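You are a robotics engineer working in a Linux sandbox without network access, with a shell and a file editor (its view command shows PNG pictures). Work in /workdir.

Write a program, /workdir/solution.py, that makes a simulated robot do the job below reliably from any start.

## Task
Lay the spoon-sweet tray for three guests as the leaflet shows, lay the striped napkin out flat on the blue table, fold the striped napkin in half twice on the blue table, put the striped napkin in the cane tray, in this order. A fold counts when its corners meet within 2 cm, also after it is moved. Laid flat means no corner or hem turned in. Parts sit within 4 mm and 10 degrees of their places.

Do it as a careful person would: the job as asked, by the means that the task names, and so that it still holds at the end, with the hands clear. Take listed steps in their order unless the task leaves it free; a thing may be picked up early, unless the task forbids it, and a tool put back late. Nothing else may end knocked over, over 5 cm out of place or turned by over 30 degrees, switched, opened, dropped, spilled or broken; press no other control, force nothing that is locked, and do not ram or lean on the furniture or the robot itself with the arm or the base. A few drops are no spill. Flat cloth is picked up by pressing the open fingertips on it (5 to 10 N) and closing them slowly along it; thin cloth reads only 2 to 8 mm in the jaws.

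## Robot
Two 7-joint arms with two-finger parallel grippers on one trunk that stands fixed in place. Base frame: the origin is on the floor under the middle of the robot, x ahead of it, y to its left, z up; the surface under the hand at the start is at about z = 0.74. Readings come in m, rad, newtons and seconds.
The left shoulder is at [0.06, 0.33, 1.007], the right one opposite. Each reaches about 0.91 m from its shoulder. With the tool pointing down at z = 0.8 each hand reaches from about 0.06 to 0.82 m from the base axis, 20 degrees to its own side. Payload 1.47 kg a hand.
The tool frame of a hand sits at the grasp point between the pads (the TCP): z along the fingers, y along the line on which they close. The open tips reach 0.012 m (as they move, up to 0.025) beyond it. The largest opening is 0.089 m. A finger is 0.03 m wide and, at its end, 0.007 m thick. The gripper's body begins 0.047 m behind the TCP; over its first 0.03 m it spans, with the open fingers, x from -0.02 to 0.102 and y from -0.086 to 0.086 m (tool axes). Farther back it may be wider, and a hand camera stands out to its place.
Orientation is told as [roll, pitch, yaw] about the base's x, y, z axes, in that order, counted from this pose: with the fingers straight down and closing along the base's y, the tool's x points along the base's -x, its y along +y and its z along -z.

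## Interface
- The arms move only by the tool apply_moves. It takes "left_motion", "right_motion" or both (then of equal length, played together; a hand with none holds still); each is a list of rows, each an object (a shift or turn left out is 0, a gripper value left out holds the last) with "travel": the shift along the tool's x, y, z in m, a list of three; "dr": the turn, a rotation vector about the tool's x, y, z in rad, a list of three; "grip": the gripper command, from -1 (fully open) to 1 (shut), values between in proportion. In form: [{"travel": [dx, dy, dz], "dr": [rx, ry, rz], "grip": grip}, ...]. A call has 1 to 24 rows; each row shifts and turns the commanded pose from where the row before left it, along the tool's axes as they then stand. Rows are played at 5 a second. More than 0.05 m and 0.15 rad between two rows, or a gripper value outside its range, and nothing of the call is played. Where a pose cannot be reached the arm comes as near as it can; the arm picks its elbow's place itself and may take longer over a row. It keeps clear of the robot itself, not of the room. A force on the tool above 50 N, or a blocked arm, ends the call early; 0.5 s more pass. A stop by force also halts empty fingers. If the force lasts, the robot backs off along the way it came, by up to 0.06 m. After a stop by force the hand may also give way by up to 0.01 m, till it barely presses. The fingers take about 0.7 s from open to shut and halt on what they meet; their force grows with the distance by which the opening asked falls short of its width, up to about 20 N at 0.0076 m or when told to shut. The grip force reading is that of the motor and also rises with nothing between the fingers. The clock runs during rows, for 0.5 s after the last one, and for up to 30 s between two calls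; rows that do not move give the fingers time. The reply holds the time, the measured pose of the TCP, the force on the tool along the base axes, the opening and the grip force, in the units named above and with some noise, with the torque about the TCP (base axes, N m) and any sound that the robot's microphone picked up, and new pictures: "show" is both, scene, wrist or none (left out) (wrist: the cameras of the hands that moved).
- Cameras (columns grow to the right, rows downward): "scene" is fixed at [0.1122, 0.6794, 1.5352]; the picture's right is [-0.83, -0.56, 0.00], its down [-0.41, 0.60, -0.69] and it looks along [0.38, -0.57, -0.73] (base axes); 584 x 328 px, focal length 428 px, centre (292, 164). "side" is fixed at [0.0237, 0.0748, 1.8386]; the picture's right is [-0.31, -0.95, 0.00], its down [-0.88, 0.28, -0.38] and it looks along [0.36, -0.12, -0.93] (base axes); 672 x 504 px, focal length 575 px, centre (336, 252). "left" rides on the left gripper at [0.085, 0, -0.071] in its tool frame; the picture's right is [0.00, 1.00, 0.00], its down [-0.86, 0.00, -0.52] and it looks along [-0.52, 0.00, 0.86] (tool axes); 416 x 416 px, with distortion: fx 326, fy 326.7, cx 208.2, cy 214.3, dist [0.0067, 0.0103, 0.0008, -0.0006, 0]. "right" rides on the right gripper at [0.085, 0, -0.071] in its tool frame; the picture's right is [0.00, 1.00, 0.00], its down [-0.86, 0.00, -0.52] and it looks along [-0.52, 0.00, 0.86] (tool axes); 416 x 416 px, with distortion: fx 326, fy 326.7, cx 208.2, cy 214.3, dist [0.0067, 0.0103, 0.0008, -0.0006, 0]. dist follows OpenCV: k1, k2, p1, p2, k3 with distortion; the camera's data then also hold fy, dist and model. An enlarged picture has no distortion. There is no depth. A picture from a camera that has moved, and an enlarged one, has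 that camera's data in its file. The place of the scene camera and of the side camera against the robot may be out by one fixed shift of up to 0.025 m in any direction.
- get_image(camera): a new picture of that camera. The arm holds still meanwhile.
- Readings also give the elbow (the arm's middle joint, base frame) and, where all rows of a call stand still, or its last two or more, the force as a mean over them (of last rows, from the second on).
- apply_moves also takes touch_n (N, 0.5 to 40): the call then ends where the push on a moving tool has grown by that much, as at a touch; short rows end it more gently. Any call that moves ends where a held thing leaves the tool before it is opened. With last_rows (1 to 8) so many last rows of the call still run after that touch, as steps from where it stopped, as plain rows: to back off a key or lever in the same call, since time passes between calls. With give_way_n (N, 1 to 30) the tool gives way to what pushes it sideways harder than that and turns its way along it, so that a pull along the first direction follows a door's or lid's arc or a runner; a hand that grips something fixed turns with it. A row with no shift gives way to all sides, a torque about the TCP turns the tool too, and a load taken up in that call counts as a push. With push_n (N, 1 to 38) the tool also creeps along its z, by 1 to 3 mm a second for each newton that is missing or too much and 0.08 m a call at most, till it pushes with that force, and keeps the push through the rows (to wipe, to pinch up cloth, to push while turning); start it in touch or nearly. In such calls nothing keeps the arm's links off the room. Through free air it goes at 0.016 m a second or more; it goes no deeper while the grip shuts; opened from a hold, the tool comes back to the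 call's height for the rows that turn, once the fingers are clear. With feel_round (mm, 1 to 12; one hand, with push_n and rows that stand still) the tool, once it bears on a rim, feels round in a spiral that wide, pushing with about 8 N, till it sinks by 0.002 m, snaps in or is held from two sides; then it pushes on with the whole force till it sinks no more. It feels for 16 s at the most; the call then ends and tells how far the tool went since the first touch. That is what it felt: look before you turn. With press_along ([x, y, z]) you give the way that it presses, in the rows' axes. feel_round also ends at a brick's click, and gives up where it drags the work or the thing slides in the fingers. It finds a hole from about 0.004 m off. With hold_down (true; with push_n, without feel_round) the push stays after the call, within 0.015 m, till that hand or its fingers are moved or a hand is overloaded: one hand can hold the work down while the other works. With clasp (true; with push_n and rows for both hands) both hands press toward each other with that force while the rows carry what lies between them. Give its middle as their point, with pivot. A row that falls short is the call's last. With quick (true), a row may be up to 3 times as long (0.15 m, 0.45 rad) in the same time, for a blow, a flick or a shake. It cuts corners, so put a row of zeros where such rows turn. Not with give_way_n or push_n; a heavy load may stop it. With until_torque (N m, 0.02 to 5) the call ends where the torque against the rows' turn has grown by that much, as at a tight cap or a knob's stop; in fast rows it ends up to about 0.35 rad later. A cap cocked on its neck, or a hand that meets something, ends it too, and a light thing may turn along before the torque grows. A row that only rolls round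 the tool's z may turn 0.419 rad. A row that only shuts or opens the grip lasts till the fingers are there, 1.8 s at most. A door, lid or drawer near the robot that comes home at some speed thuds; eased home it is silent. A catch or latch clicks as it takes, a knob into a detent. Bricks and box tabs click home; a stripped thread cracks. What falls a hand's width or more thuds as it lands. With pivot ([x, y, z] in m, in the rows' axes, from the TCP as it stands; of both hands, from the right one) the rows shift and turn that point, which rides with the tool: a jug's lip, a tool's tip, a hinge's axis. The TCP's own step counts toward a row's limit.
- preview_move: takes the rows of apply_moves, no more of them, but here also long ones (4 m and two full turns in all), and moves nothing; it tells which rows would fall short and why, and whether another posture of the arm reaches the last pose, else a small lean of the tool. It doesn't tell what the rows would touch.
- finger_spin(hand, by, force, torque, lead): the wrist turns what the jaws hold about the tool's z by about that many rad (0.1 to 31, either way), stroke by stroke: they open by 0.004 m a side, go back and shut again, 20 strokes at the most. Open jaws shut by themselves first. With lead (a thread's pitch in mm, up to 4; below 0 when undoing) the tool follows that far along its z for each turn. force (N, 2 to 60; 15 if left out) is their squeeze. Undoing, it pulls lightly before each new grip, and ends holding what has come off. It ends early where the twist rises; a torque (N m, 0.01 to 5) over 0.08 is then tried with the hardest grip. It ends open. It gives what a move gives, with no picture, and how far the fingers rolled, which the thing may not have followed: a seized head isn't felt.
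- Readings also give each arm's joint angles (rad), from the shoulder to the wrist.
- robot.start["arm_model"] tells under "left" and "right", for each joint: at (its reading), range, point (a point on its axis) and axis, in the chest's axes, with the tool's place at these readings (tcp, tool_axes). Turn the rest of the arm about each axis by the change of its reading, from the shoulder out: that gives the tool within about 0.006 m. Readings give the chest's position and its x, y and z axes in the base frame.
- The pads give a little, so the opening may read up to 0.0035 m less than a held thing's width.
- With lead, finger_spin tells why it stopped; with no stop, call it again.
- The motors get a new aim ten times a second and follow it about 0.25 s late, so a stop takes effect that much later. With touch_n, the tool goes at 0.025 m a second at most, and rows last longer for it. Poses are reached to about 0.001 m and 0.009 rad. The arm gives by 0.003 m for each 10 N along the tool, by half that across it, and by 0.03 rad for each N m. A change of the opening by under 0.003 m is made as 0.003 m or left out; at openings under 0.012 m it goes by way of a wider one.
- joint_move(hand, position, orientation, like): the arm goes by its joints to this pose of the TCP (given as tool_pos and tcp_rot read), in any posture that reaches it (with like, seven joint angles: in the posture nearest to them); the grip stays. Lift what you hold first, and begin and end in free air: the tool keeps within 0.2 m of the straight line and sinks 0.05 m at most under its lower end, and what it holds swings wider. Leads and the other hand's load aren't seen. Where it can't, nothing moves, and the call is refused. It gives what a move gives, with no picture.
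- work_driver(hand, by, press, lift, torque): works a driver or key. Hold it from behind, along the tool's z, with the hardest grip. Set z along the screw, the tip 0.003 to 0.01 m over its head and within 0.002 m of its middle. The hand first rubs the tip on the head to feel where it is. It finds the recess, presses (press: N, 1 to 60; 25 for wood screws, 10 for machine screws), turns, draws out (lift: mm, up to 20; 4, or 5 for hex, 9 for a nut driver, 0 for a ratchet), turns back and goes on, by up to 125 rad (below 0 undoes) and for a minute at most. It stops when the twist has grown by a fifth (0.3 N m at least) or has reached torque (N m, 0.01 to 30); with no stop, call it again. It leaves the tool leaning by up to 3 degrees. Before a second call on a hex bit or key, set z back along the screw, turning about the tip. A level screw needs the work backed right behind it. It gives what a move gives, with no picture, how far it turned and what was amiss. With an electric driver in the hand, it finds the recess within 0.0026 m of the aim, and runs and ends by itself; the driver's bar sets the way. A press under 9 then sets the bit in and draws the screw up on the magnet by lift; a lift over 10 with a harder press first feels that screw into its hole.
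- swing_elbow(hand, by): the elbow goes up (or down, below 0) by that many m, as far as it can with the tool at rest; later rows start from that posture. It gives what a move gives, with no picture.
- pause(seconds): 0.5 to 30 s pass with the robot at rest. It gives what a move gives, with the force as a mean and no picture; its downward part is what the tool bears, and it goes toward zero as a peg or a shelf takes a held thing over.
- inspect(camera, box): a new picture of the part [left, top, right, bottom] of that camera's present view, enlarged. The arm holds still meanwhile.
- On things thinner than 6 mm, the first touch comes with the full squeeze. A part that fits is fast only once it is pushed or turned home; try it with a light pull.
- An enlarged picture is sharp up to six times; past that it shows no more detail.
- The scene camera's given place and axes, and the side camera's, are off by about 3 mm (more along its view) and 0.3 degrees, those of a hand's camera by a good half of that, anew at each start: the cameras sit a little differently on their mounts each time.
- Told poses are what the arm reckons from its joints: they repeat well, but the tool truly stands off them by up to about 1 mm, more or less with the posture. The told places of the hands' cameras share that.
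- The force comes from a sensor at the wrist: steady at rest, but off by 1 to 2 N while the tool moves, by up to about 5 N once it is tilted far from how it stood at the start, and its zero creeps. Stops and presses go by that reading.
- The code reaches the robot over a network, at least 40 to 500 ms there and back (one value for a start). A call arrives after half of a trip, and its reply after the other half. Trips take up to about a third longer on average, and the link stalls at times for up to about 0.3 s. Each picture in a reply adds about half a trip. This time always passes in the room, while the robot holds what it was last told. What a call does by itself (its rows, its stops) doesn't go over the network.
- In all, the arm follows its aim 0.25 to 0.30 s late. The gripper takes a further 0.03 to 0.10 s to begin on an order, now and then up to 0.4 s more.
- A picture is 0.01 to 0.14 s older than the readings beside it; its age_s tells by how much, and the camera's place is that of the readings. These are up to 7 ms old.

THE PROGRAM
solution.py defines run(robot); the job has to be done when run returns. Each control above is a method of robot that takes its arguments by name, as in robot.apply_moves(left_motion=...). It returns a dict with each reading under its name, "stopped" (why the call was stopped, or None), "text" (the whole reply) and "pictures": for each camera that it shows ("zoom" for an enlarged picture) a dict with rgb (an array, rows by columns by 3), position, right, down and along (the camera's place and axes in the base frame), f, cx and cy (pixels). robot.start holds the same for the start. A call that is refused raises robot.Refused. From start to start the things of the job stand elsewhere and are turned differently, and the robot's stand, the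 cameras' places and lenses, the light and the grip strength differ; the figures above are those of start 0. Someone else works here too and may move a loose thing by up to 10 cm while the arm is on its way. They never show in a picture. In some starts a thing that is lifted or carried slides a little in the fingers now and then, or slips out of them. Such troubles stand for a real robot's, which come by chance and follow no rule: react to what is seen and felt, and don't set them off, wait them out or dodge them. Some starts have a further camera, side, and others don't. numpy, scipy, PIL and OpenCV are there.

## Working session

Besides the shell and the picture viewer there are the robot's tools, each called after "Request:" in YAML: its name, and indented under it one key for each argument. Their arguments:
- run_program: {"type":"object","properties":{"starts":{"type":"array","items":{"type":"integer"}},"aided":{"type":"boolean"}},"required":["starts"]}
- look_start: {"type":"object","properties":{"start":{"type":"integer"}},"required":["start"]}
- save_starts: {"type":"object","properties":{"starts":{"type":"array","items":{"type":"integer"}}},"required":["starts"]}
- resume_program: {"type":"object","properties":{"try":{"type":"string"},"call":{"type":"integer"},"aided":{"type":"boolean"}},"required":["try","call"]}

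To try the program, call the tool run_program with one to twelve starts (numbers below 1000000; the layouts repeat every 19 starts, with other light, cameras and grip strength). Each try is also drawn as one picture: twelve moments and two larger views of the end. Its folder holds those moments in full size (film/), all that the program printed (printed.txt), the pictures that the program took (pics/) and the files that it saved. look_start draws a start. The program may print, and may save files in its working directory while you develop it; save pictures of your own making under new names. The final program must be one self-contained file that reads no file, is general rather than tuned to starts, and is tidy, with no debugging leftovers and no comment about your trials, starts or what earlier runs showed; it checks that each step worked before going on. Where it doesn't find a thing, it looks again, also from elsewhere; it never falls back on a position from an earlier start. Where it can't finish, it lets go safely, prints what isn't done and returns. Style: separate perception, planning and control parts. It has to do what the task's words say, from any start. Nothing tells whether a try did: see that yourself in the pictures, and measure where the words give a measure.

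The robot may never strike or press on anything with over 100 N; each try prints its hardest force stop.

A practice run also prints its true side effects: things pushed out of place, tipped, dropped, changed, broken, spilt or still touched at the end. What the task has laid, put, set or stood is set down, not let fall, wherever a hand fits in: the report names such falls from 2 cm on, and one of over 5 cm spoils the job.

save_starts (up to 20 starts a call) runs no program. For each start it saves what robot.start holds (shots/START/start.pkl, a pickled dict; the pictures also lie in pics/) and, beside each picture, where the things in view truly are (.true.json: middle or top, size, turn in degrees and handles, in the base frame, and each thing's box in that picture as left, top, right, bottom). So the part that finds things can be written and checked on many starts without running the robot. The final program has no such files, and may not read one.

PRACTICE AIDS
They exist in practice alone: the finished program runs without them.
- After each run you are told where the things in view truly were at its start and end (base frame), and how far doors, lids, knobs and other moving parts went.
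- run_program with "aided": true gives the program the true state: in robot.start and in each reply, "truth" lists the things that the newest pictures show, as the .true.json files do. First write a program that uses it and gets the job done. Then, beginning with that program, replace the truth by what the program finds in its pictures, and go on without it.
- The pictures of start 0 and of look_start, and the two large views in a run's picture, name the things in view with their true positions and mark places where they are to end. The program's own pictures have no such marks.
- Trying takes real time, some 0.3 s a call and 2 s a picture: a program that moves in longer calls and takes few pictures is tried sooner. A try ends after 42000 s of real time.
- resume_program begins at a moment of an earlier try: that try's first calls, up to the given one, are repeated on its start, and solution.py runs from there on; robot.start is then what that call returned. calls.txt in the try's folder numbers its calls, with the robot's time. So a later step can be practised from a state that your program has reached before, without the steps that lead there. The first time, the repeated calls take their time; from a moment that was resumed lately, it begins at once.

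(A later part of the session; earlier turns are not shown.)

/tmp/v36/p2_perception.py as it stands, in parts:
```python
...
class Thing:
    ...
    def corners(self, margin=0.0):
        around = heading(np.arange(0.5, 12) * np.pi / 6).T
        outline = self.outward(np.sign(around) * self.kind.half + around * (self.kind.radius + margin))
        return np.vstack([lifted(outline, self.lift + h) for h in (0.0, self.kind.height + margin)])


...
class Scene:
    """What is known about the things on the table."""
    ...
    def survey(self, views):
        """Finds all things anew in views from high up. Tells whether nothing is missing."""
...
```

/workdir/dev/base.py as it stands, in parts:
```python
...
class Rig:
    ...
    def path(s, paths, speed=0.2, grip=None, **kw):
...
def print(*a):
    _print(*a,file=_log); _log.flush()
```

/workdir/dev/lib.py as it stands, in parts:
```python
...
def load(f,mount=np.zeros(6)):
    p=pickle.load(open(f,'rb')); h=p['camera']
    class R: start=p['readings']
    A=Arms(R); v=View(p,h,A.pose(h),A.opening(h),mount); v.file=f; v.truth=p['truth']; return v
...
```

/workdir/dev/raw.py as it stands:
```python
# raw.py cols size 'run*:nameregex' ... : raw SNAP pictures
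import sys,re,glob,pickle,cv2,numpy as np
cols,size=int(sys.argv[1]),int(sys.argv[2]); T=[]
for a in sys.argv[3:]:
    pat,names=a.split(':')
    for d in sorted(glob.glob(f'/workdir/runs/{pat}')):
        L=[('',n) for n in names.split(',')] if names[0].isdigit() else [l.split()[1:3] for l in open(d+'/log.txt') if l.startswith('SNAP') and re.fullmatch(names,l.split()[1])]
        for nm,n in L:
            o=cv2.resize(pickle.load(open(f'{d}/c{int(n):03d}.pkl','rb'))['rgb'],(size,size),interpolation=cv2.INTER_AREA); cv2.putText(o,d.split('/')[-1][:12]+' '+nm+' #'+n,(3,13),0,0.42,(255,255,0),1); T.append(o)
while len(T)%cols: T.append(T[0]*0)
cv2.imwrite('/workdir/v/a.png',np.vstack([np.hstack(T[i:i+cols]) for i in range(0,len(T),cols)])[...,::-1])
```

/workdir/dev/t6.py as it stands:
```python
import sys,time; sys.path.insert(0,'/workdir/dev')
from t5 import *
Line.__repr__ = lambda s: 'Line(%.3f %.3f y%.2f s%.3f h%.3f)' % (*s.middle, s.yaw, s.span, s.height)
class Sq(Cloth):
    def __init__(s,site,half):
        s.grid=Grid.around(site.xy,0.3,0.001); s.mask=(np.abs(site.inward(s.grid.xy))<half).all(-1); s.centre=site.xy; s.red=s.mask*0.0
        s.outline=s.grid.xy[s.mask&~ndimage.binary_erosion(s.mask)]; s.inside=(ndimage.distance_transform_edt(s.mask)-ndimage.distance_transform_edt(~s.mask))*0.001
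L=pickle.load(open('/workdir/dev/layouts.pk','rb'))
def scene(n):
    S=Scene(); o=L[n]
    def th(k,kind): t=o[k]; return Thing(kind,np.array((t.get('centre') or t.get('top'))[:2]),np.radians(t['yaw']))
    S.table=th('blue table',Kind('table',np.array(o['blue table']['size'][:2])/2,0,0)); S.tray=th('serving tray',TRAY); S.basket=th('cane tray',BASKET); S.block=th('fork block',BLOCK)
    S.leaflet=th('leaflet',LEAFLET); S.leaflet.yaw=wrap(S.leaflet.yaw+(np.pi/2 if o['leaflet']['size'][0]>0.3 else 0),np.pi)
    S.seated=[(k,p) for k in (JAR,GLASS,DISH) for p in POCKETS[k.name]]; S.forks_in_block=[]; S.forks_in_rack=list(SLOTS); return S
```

View /workdir/v/a.png

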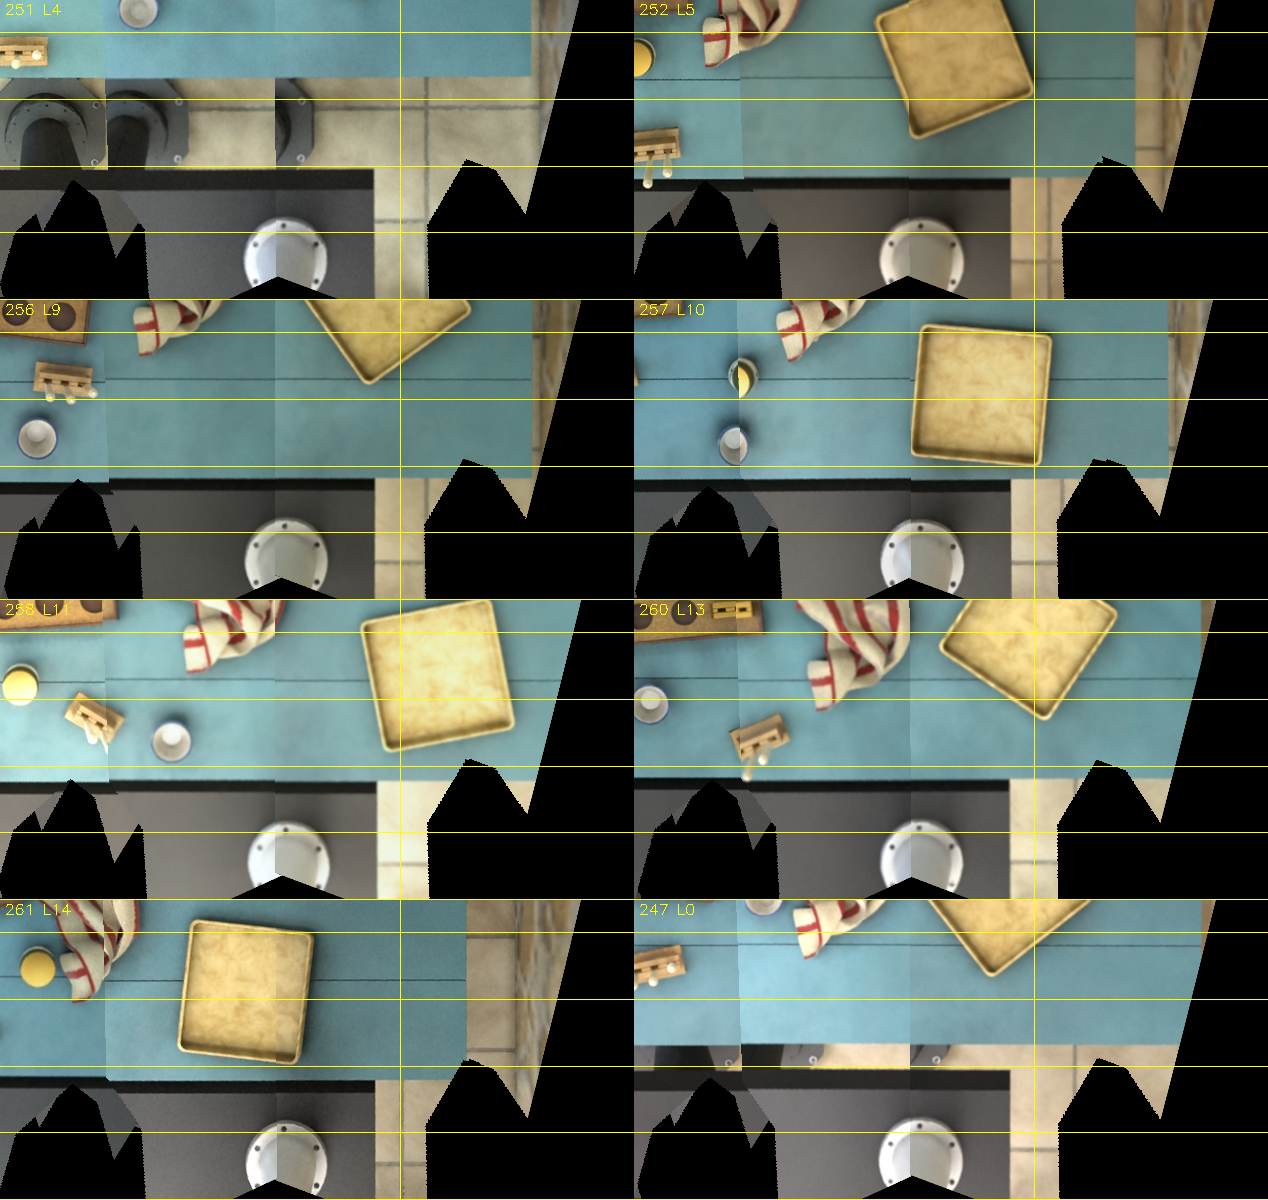

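```bash
cd /workdir/dev; sed -n '/^def plan_fold/,/^def plan_ridge/p;/^def plan_stowing/q' old/v39/p3b_napkin.py | head -50; grep -n "table" p2_perception.py | head -30; python3 - <<'E'
import sys; sys.path.insert(0,'/workdir/dev')
from t6 import *
import glob
for s in (251,252,256,258,261,247,253,254):
    d=glob.glob('/workdir/runs/0[45][45]_start%d'%s)[0]
    V=[load(f) for f in sorted(glob.glob(d+'/c*.pkl'))[:11]]
    S=Scene(); S.survey(V); c=S.table.corners()[:4]; t=scene(s%19).table.corners()[:4]
    print(s,'near %.4f right %.4f yaw %.3f'%(np.sort(c[:,0])[:2].mean(),np.sort(c[:,1])[:2].mean(),S.table.yaw),'listed near %.3f right %.3f'%(t[:,0].min(),t[:,1].min()))
E
python3 raw.py 2 416 '061*:58,64'
```

```text
def plan_fold(cloth, folds, wavy_hem, site, table, solids):
    """Both hands pinch up the ends of a middle line, let the halves hang together, and draw them onto the table:
    on the left of the site, where both hands reach, and turned so that they can take the next middle line.
    A hem that pinches have left wavy is rather laid on top, since it would curl up inside the fold."""
    style, options, best = FOLD_STYLES[folds], [], None
    for line, length in middle_lines(cloth):
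        first = held_line(line, style)
        if abs(wrap(first.yaw - site.yaw)) < 2.2 and pinch_margin(first, style, solids) > -0.005:
            options += [(first, length, *choice) for choice in itertools.product(
                np.linspace(-1.75, 1.75, 15), (-1, 1), patch((0.0, 0.04, -0.04), (0.06, 0.1, 0.02)), (1.0, 0.7))]

    def cost(first, length, swing, way, shift, part):
        return abs(swing) + 8 * (1 - part) + 10 * dist(shift, (0, 0.06)) + 2 * way * wavy_hem @ heading(first.yaw)

    for first, length, swing, way, shift, part in sorted(options, key=lambda option: cost(*option)):
        half = Thing(Kind("napkin", (length / 2, first.span / 2 + style.inset), 0.0, 0.0), site.outward(shift), first.yaw + swing)
        ground = np.vstack([half.corners(), half.corners() - way * (OPT['run'] + OPT['dip']) * np.append(heading(half.yaw), 0)])
        margin = min(-table.gap(half.corners()).max() - 0.005, *(solid.gap(ground).min() - 0.01 for solid in solids))
        if best and margin < min(best.margin, 0.01):
            continue
        if folds == 0:
            lines = [held_line(Line(half.xy, half.yaw + turn, length), FOLD_STYLES[1]) for turn in (-np.pi / 2, np.pi / 2)]
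            margin = min(margin, max(pinch_margin(line, FOLD_STYLES[1], solids) for line in lines) - 0.003)
        if best and margin < min(best.margin, 0.01):
            continue
        hanging = length - style.opening / 2
        last = Line(half.outward((way * (hanging - length / 2), 0)), half.yaw, first.span - 0.003, 0.008, -way * 0.5 * part, first.splay)
        down, raised = drape(last, way, hanging, OPT["run"], OPT["dip"]), replace(first, height=hanging + 0.026)
        up = [raised] + hoist(raised, replace(down[0], height=raised.height))[1::2]
        carry = plan_carry(fold_pinches(first, style), first, up, down[1:], solids)
        carry.margin = min(carry.margin, margin)
        if best is None or carry.margin > best.margin:
            best = carry
        if best.margin > 0.008:
            break
    return best


def plan_nips(carry, bound, loose, solids):
    """The pose in which one hand props up its end of a middle line, and the other hand's poses along that line
    from as near by as leaning apart allows."""
    start, end = carry.pinches[bound], carry.pinches[loose]
    way, spans, plans = unit(end.xy - start.xy), np.linspace(OPT['near'], dist(start.xy, end.xy), OPT['nips']), []
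    leans = 0.12 + (spans[-1] - spans) / 0.145
    for share in (0.75, 0.5, 0.25):
        prop = replace(start, lean=share * leans[0] * way).pose(bound).moved(up=OPT['prop'])
        backs = np.maximum(leans - share * leans[0], 0.06)
        nips = [replace(end, xy=start.xy + span * way, lean=-back * way).pose(loose).moved(up=0.003 + 0.015 * back)
                for span, back in zip(spans, backs)]
        margin = min(reach_margin(bound, prop), reach_margin(loose, nips[0]), arms_apart({bound: prop, loose: nips[0]}),
13:    """A hand camera's picture in log colours, with the table's colour as zero.
14:    `tint` stands in for that colour where the picture shows too little of the table."""
26:            table = np.median(rgb[blue & (teal > np.percentile(teal[blue], 75) - 0.08)], 0)
28:            table = np.median(rgb[..., 1]) + tint
29:        self.colour, self.tint = (rgb - table).astype(np.float32), table - table[1]
184:    """Square cells over a part of the table; rows run along x."""
232:def find(views, kind, grid, table, count=1, yaws=None, taken=()):
233:    """The places on the table, best first, where a kind's edges and colour match and no `taken` thing stands."""
248:    if table:
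249:        best[table.gap(grid.xy) > 0.005] = 0
321:    """Where the foot of a held fork is in the tool's frame, from the streak that its tines make against the table.
335:    """The smallest rectangle round points of the table."""
340:def is_table(colour):
344:def find_table(views, grid):
345:    """The table top, as the box around the largest patch of its colour."""
346:    blue = ndimage.binary_opening(colour_field(views, grid, 0.0, is_table) > 0.7, iterations=3)
352:    """What is known about the things on the table."""
356:        self.table = self.tray = self.block = self.basket = self.leaflet = self.napkin = None
373:        """The things that stand on the table itself."""
395:            return find(views, kind, Grid(*self.AREA, cell), self.table, count, yaws, self.standing())
397:        self.table = find_table(views, Grid(*self.AREA, 0.004))
422:            found = max([found, *find(views, thing.kind, grid, self.table, 1, yaws, others)], key=lambda t: t.score)
251 near 0.6434 right 0.7017 yaw 0.006 listed near 0.340 right -0.690
252 near 0.1800 right 0.0500 yaw 1.571 listed near 0.190 right -0.640
256 near 0.1760 right 0.0000 yaw 1.571 listed near 0.190 right -0.690
258 near 0.1760 right -0.0720 yaw 1.571 listed near 0.190 right -0.790
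261 near 0.1773 right 0.1052 yaw 1.566 listed near 0.190 right -0.590
247 near 0.2320 right -0.0440 yaw 1.571 listed near 0.240 right -0.740
253 near 0.6620 right 0.7000 yaw -0.000 listed near 0.340 right -0.690
254 near 0.3360 right -0.0020 yaw 1.571 listed near 0.340 right -0.690
```

View /workdir/v/a.png

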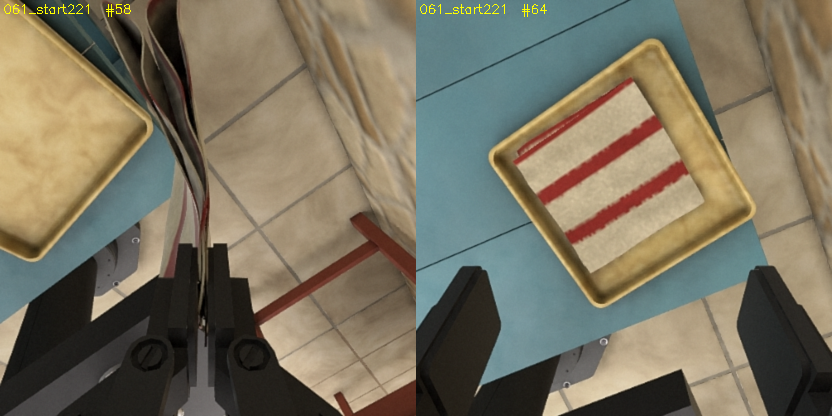

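```bash
cd /workdir/dev; sed -n 75,112p p2_perception.py; sed -n 180,232p p2_perception.py; sed -n 333,435p p2_perception.py; sed -n 70,154p p3_planning.py; python3 - <<'E'
import sys; sys.path.insert(0,'/workdir/dev')
from t6 import *
v=load('/workdir/runs/061_start221/c058.pkl'); P=v.picture
for u,w in ((357,218),(258,320),(412,255),(370,405)):
    d=v.axes@np.array([(u-P['cx'])/P['f'],(w-P['cy'])/P['f'],1]); print((u,w),[np.round(v.eye+d*(z-v.eye[2])/d[2],2) for z in (0,0.45,0.9)])
E
```

```text
def finger_corners(opening, side):
    tip = tip_length(opening)
    return np.array([[x, side * (opening / 2 + y), tip - z] for x in (-0.017, 0.017)
                     for y, z in ((-0.001, -0.002), (0.009, -0.002), (-0.001, 0.045), (0.03, 0.045))])


@dataclass
class Edge:
    """A level edge of a thing, in the thing's frame. `contrast` weighs the colours so that they rise outward.
    An edge that tops a `wall` is sharp only where that wall faces away from the camera."""
    points: np.ndarray
    normals: np.ndarray
    contrast: np.ndarray
    height: float
    wall: bool = False


def rings(circles, contrast, height, count=32):
    normals = heading(np.arange(count) * 2 * np.pi / count).T
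    return Edge(np.vstack([np.array([x, y]) + r * normals for x, y, r in circles]),
                np.tile(normals, (len(circles), 1)), np.array(contrast), height)


def frames(centres, half, contrast, height, spacing, wall=False):
    points, normals = [], []
    for centre, axis, side in itertools.product(centres, (0, 1), (-1, 1)):
        normal = side * np.eye(2)[axis]
        count = max(2, round(2 * half[1 - axis] / spacing))
        for along in np.linspace(-1, 1, count + 2)[1:-1] * half[1 - axis]:
            points.append(np.array(centre) + normal * half[axis] + np.eye(2)[1 - axis] * along)
            normals.append(normal)
    return Edge(np.array(points), np.array(normals), np.array(contrast), height, wall)


@dataclass
class Kind:
    """What one kind of thing looks like, and the room it takes: a box with rounded corners."""
    name: str
PART_COUNTS = ((JAR, 1), (DISH, 3), (GLASS, 3))


class Grid:
    """Square cells over a part of the table; rows run along x."""

    def __init__(self, low, high, cell):
        self.low, self.cell = np.array(low, float), cell
        self.shape = tuple(np.ceil((np.array(high) - low) / cell).astype(int))
        self.xy = self.low + np.moveaxis(np.indices(self.shape), 0, -1) * cell

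    @staticmethod
    def around(xy, reach, cell):
        return Grid(np.array(xy) - reach, np.array(xy) + reach, cell)

    def read(self, layer, points):
        index = np.clip(np.round((np.asarray(points)[..., :2] - self.low) / self.cell).astype(int), 0, np.array(self.shape) - 1)
        return layer[index[..., 0], index[..., 1]]


def edge_field(views, grid, edge):
    """The direction of an edge's colour step at each cell, as the mean over the views that see the cell."""
    total, count = np.zeros(grid.shape + (2,), np.float32), np.zeros(grid.shape, np.float32)
    for view in views:
        colour, seen = view.sample(lifted(grid.xy, edge.height))
        shade = (colour @ edge.contrast).astype(np.float32)
        step = np.stack([cv2.Sobel(shade, -1, 0, 1), cv2.Sobel(shade, -1, 1, 0)], -1) / 4
        seen = cv2.erode(seen.astype(np.uint8), None)
        total += step * (seen / np.sqrt((step ** 2).sum(-1) + 0.12 ** 2))[..., None]
        count += seen
    return total / np.maximum(count, 1)[..., None]


def colour_field(views, grid, height, test):
    """At each cell, the share of the views seeing it in which its colour passes a test."""
    total, count = np.zeros(grid.shape, np.float32), np.zeros(grid.shape, np.float32)
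    for view in views:
        colour, seen = view.sample(lifted(grid.xy, height))
        total += seen * test(colour)
        count += seen
    return total / np.maximum(count, 1)


def gather(layer, offsets, weights, cell):
    """At each cell, the weighted mean of a layer at these offsets from it."""
    cells = np.round(offsets / cell).astype(int)
    middle = np.abs(cells).max()
    kernel = np.zeros((2 * middle + 1,) * 2, np.float32)
    np.add.at(kernel, tuple(cells.T + middle), weights / len(cells))
    return cv2.filter2D(layer, -1, kernel, borderType=cv2.BORDER_CONSTANT)


def find(views, kind, grid, table, count=1, yaws=None, taken=()):

def box_round(points):
    """The smallest rectangle round points of the table."""
    centre, size, angle = cv2.minAreaRect(points.astype(np.float32))
    return Thing(Kind("box", np.array(size) / 2, 0.0, 0.0), np.array(centre), np.radians(angle))


def is_table(colour):
    return (np.abs(colour @ WARMTH) < 0.22) & (np.abs(colour @ [-0.5, 1.0, -0.5]) < 0.12)


def find_table(views, grid):
    """The table top, as the box around the largest patch of its colour."""
    blue = ndimage.binary_opening(colour_field(views, grid, 0.0, is_table) > 0.7, iterations=3)
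    labels, _ = ndimage.label(blue)
    return box_round(grid.xy[labels == np.argmax(np.bincount(labels[blue]))])


class Scene:
    """What is known about the things on the table."""
    AREA, BACK = ((0.12, -0.74), (1.0, 0.82)), ((0.55, -0.45), (1.2, 0.6))

    def __init__(self):
        self.table = self.tray = self.block = self.basket = self.leaflet = self.napkin = None
        self.loose, self.seated = [], []
        self.forks_in_block, self.forks_in_rack = list(SLOTS), []

    def seat(self, kind, place):
        return Thing(kind, self.tray.outward(place), self.tray.yaw, POCKET_FLOOR)

    def rack(self):
        return Thing(RACK, self.tray.outward(RACK_AT), self.tray.yaw)

    def block_fork(self, slot):
        return Thing(FORK, self.block.outward(slot), self.block.yaw, FORK_FOOT_IN_BLOCK)

    def rack_fork(self, slot):
        return Thing(FORK, self.tray.outward(RACK_AT + slot), self.tray.yaw, FORK_FOOT_IN_RACK)

    def standing(self):
        """The things that stand on the table itself."""
        return [thing for thing in (self.tray, self.basket, self.leaflet, self.block, *self.loose) if thing]

    def upright(self):
        """The parts that can hide something of the tray or the fork block."""
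        return (self.loose + [self.seat(*seat) for seat in self.seated]
                + [self.block_fork(slot) for slot in self.forks_in_block if self.block]
                + [self.rack_fork(slot) for slot in self.forks_in_rack])

    def solids(self):
        """All that a hand has to keep clear of."""
        solids = self.upright() + [thing for thing in (self.tray, self.block, self.basket) if thing]
        if self.tray:
            solids.append(self.rack())
        if self.leaflet:
            solids += [Thing(Kind("leaflet", (0.1 - 0.015 * step, 0.215), 0.0, 0.046 * (step + 1)),
                             self.leaflet.outward((0.015 * step, 0)), self.leaflet.yaw) for step in range(6)]
        return solids

    def survey(self, views):
        """Finds all things anew in views from high up. Tells whether nothing is missing."""
        def best(kind, cell, count=1, yaws=None):
            return find(views, kind, Grid(*self.AREA, cell), self.table, count, yaws, self.standing())

        self.table = find_table(views, Grid(*self.AREA, 0.004))
        known, self.loose = (self.tray, self.basket, self.leaflet, self.block), []
        self.tray = self.block = self.basket = self.leaflet = None
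        near = None if known[0] is None else known[0].yaw + np.arange(-1, 1, 0.03)
        self.tray = (best(TRAY, 0.003, yaws=near) or known[:1])[0]
        self.basket = (best(BASKET, 0.003) or known[1:2])[0]
        self.leaflet = (find(views, LEAFLET, Grid(*self.BACK, 0.004), None, 1, np.arange(-0.8, 0.8, 0.025), self.standing())
                        or known[2:3])[0]
        near = None if known[3] is None else known[3].yaw + np.arange(-1.5, 1.5, 0.06)
        self.block = (best(BLOCK, 0.002, yaws=near) or known[3:])[0]
        for kind, count in PART_COUNTS:
            self.loose += best(kind, 0.0015, count - sum(seat[0] is kind for seat in self.seated))
        cloth = Cloth(views, Grid(*self.AREA, 0.002), self)
        self.napkin = cloth.centre if cloth.found else self.napkin
        return all((self.tray, self.basket, self.block, cloth.found)) and len(self.loose) + len(self.seated) == 7

    def refresh(self, view, thing, held=(), least_shift=0.0):
        """Brings a thing up to date from a close view, also if it was moved. Tells whether it was found.
        From a view that is too poor for fine work, shifts under `least_shift` are not believed."""
        views = [view.without([other for other in (*self.upright(), *held) if other is not thing])]
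        found = fit(views, thing, (0.009, 0.004, 0.002))
        if found.score < 0.7:
            yaws = thing.yaw + np.arange(-0.8, 0.8, 0.03) if thing.kind.period else None
            grid = Grid.around(thing.xy, 0.15 + np.hypot(*thing.kind.half), 0.003 if thing.kind.half[0] > 0.05 else 0.0015)
            others = [other for other in self.standing() if other is not thing]
            found = max([found, *find(views, thing.kind, grid, self.table, 1, yaws, others)], key=lambda t: t.score)
        note('   refresh', thing.kind.name, found.xy, found.xy - thing.xy, found.yaw - thing.yaw, found.score)
        thing.score = found.score
        if found.score >= 0.5 and dist(found.xy, thing.xy) >= least_shift:
            thing.xy, thing.yaw = found.xy, found.yaw
        return found.score >= 0.5

    def align_tray(self, view, landmark, held):
        """Shifts the tray by what a view shows of one of its pockets or its rack. Tells whether that was seen."""
        found = fit([view.without([*self.upright(), held])], landmark, (0.006, 0.003, 0.0015), UNTURNED)
        note('   align', (found.xy - landmark.xy) * 1000, found.score)
        if found.score >= 0.65:
            self.tray.xy = self.tray.xy + found.xy - landmark.xy
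        return found.score >= 0.65
def grasp_pose(thing, yaw, tilt):
    grip = GRIPS[thing.kind.name]
    rise = (tip_length(grip.width) if abs(tilt) < 0.3 or grip.tips_at < 0.02 else 0.018) * np.cos(tilt)
    rise += 0.015 * abs(np.sin(tilt)) * (grip.tips_at < 0.02)
    return Pose(lifted(thing.xy, thing.lift + grip.tips_at + rise), yaw, heading(yaw) * tilt)


def best_grasp(hand, thing, tilt, room, solids):
    """The cheapest way to have the open jaws around a thing, and its cost."""
    yaws = thing.yaw + np.arange(0, 2 * np.pi, np.pi if thing.kind is FORK else np.pi / 36)
    poses = [grasp_pose(thing, yaw, tilt) for yaw in yaws]
    reach = np.array([min(room_alone(hand, pose), room_alone(hand, pose.moved(up=0.11))) for pose in poses])
    clear = clearance(poses, hand_points(GRIPS[thing.kind.name].opening(room)), apart_from(solids, thing))
    twist = np.array([abs(arm_posture(hand, pose)[2] - np.pi) for pose in poses])
    in_row = [solid.xy - thing.xy for solid in solids if solid.kind is thing.kind is FORK and dist(solid.xy, thing.xy) < 0.06]
    hidden = np.array([any(offset @ heading(yaw) < -0.01 for offset in in_row) for yaw in yaws])
    cost = (2e4 * np.maximum(0.015 - clear, 0) ** 2 + 50 * (clear < 0.001) + 40 * np.maximum(0.03 - reach, 0)
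            + 1000 * (reach < 0) + 0.1 * twist + TILT_COST * abs(tilt) + 2 * hidden)
    return poses[cost.argmin()], cost.min()


@dataclass
class Transfer:
    hand: str
    tilt: float
    pick: Pose
    place: Pose
    cost: float


def plan_transfer(part, goal, solids, hands=HANDS):
    """Chooses the hand, its tilt, and how it stands at a part and at the part's goal."""
    grip, plans = GRIPS[part.kind.name], []
    for tilt in TILTS:
        if plans and min(plan.cost for plan in plans) < 2 * TILT_COST * abs(tilt):
            continue
        for hand in hands:
            pick, pick_cost = best_grasp(hand, part, tilt, grip.room_before, solids)
            place, place_cost = best_grasp(hand, goal, tilt, grip.room_after, apart_from(solids, part))
            plans.append(Transfer(hand, tilt, pick, place, pick_cost + place_cost + 0.3 * (hand == "right")))
    return min(plans, key=lambda plan: plan.cost)


def plan_route(hand, start, goal, body, solids, margin=0.02):
    """Poses that lead up, across and down, no higher than the things in between ask for."""
    goal = wound(hand, goal)
    count = int(max(dist(start.xy, goal.xy) / 0.02, abs(goal.yaw - start.yaw) / 0.2)) + 2
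    line = [start.mix(goal, t) for t in np.linspace(0, 1, count)]
    nearest = min(0.26, *(dist(pose.xy, SHOULDER[hand][:2]) for pose in (start, goal)))
    for i, pose in enumerate(line):
        out = pose.xy - SHOULDER[hand][:2]
        line[i] = pose.moved(unit(out) * max(nearest - np.linalg.norm(out), 0))
    height = min(start.height, goal.height)
    while height < 0.36 and clearance([pose.at_height(height) for pose in line], body, solids).min() < margin:
        height += 0.01
    first, last = max(start.height, height), max(goal.height, height)
    across = [line[i].at_height(first + (last - first) * i / (count - 1)) for i in (*range(0, count - 1, 6), count - 1)]
    return across + [goal]


def bare_spot(near, radius, scene):
    """The nearest place on the table with nothing within a radius."""
    spots = near + patch(*[np.arange(-0.4, 0.4, 0.01)] * 2)
    room = np.min([-scene.table.gap(spots), np.linalg.norm(spots - scene.napkin, axis=1) - 0.14,
                   *(solid.gap(spots) for solid in scene.solids())], 0)
    return spots[(np.linalg.norm(spots - near, axis=1) + 100 * np.maximum(radius - room, 0)).argmin()]


def survey_pose(hand, spot, slant):
    out = spot - SHOULDER[hand][:2]
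    return viewing_pose(lifted(spot, 0), 0.47, bearing(out) + np.pi, slant - 2 * max(np.linalg.norm(out) - 0.62, 0), 0.08)


def calibration_poses(hand, tray, solids):
    """Upright poses over the tray, at two heights and turned both ways."""
    out = tray.xy - SHOULDER[hand][:2]
    for radius, low in itertools.product(np.arange(np.clip(np.linalg.norm(out), 0.31, 0.68), 0.3, -0.01), (0.11, 0.15, 0.19)):
        spot = SHOULDER[hand][:2] + unit(out) * radius
        poses = [Pose(lifted(spot, low + rise), bearing(out) + turn * np.pi)
                 for turn, rise in ((0.5, 0.13), (0.5, 0.0), (1.0, 0.0), (1.5, 0.0), (1.5, 0.13))]
        if (min(reach_margin(hand, pose) for pose in poses) > 0.01
                and clearance(poses, hand_points(MAX_OPENING), solids).min() > 0.015):
            break
    return poses

(357, 218) [array([-0.69, -0.92,  0.  ]), array([-0.21, -0.8 ,  0.45]), array([ 0.28, -0.68,  0.9 ])]
(258, 320) [array([-0.91, -0.27,  0.  ]), array([-0.33, -0.43,  0.45]), array([ 0.25, -0.59,  0.9 ])]
(412, 255) [array([-1.12, -1.08,  0.  ]), array([-0.45, -0.89,  0.45]), array([ 0.22, -0.7 ,  0.9 ])]
(370, 405) [array([-2.4 , -0.41,  0.  ]), array([-1.18, -0.51,  0.45]), array([ 0.04, -0.61,  0.9 ])]
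```

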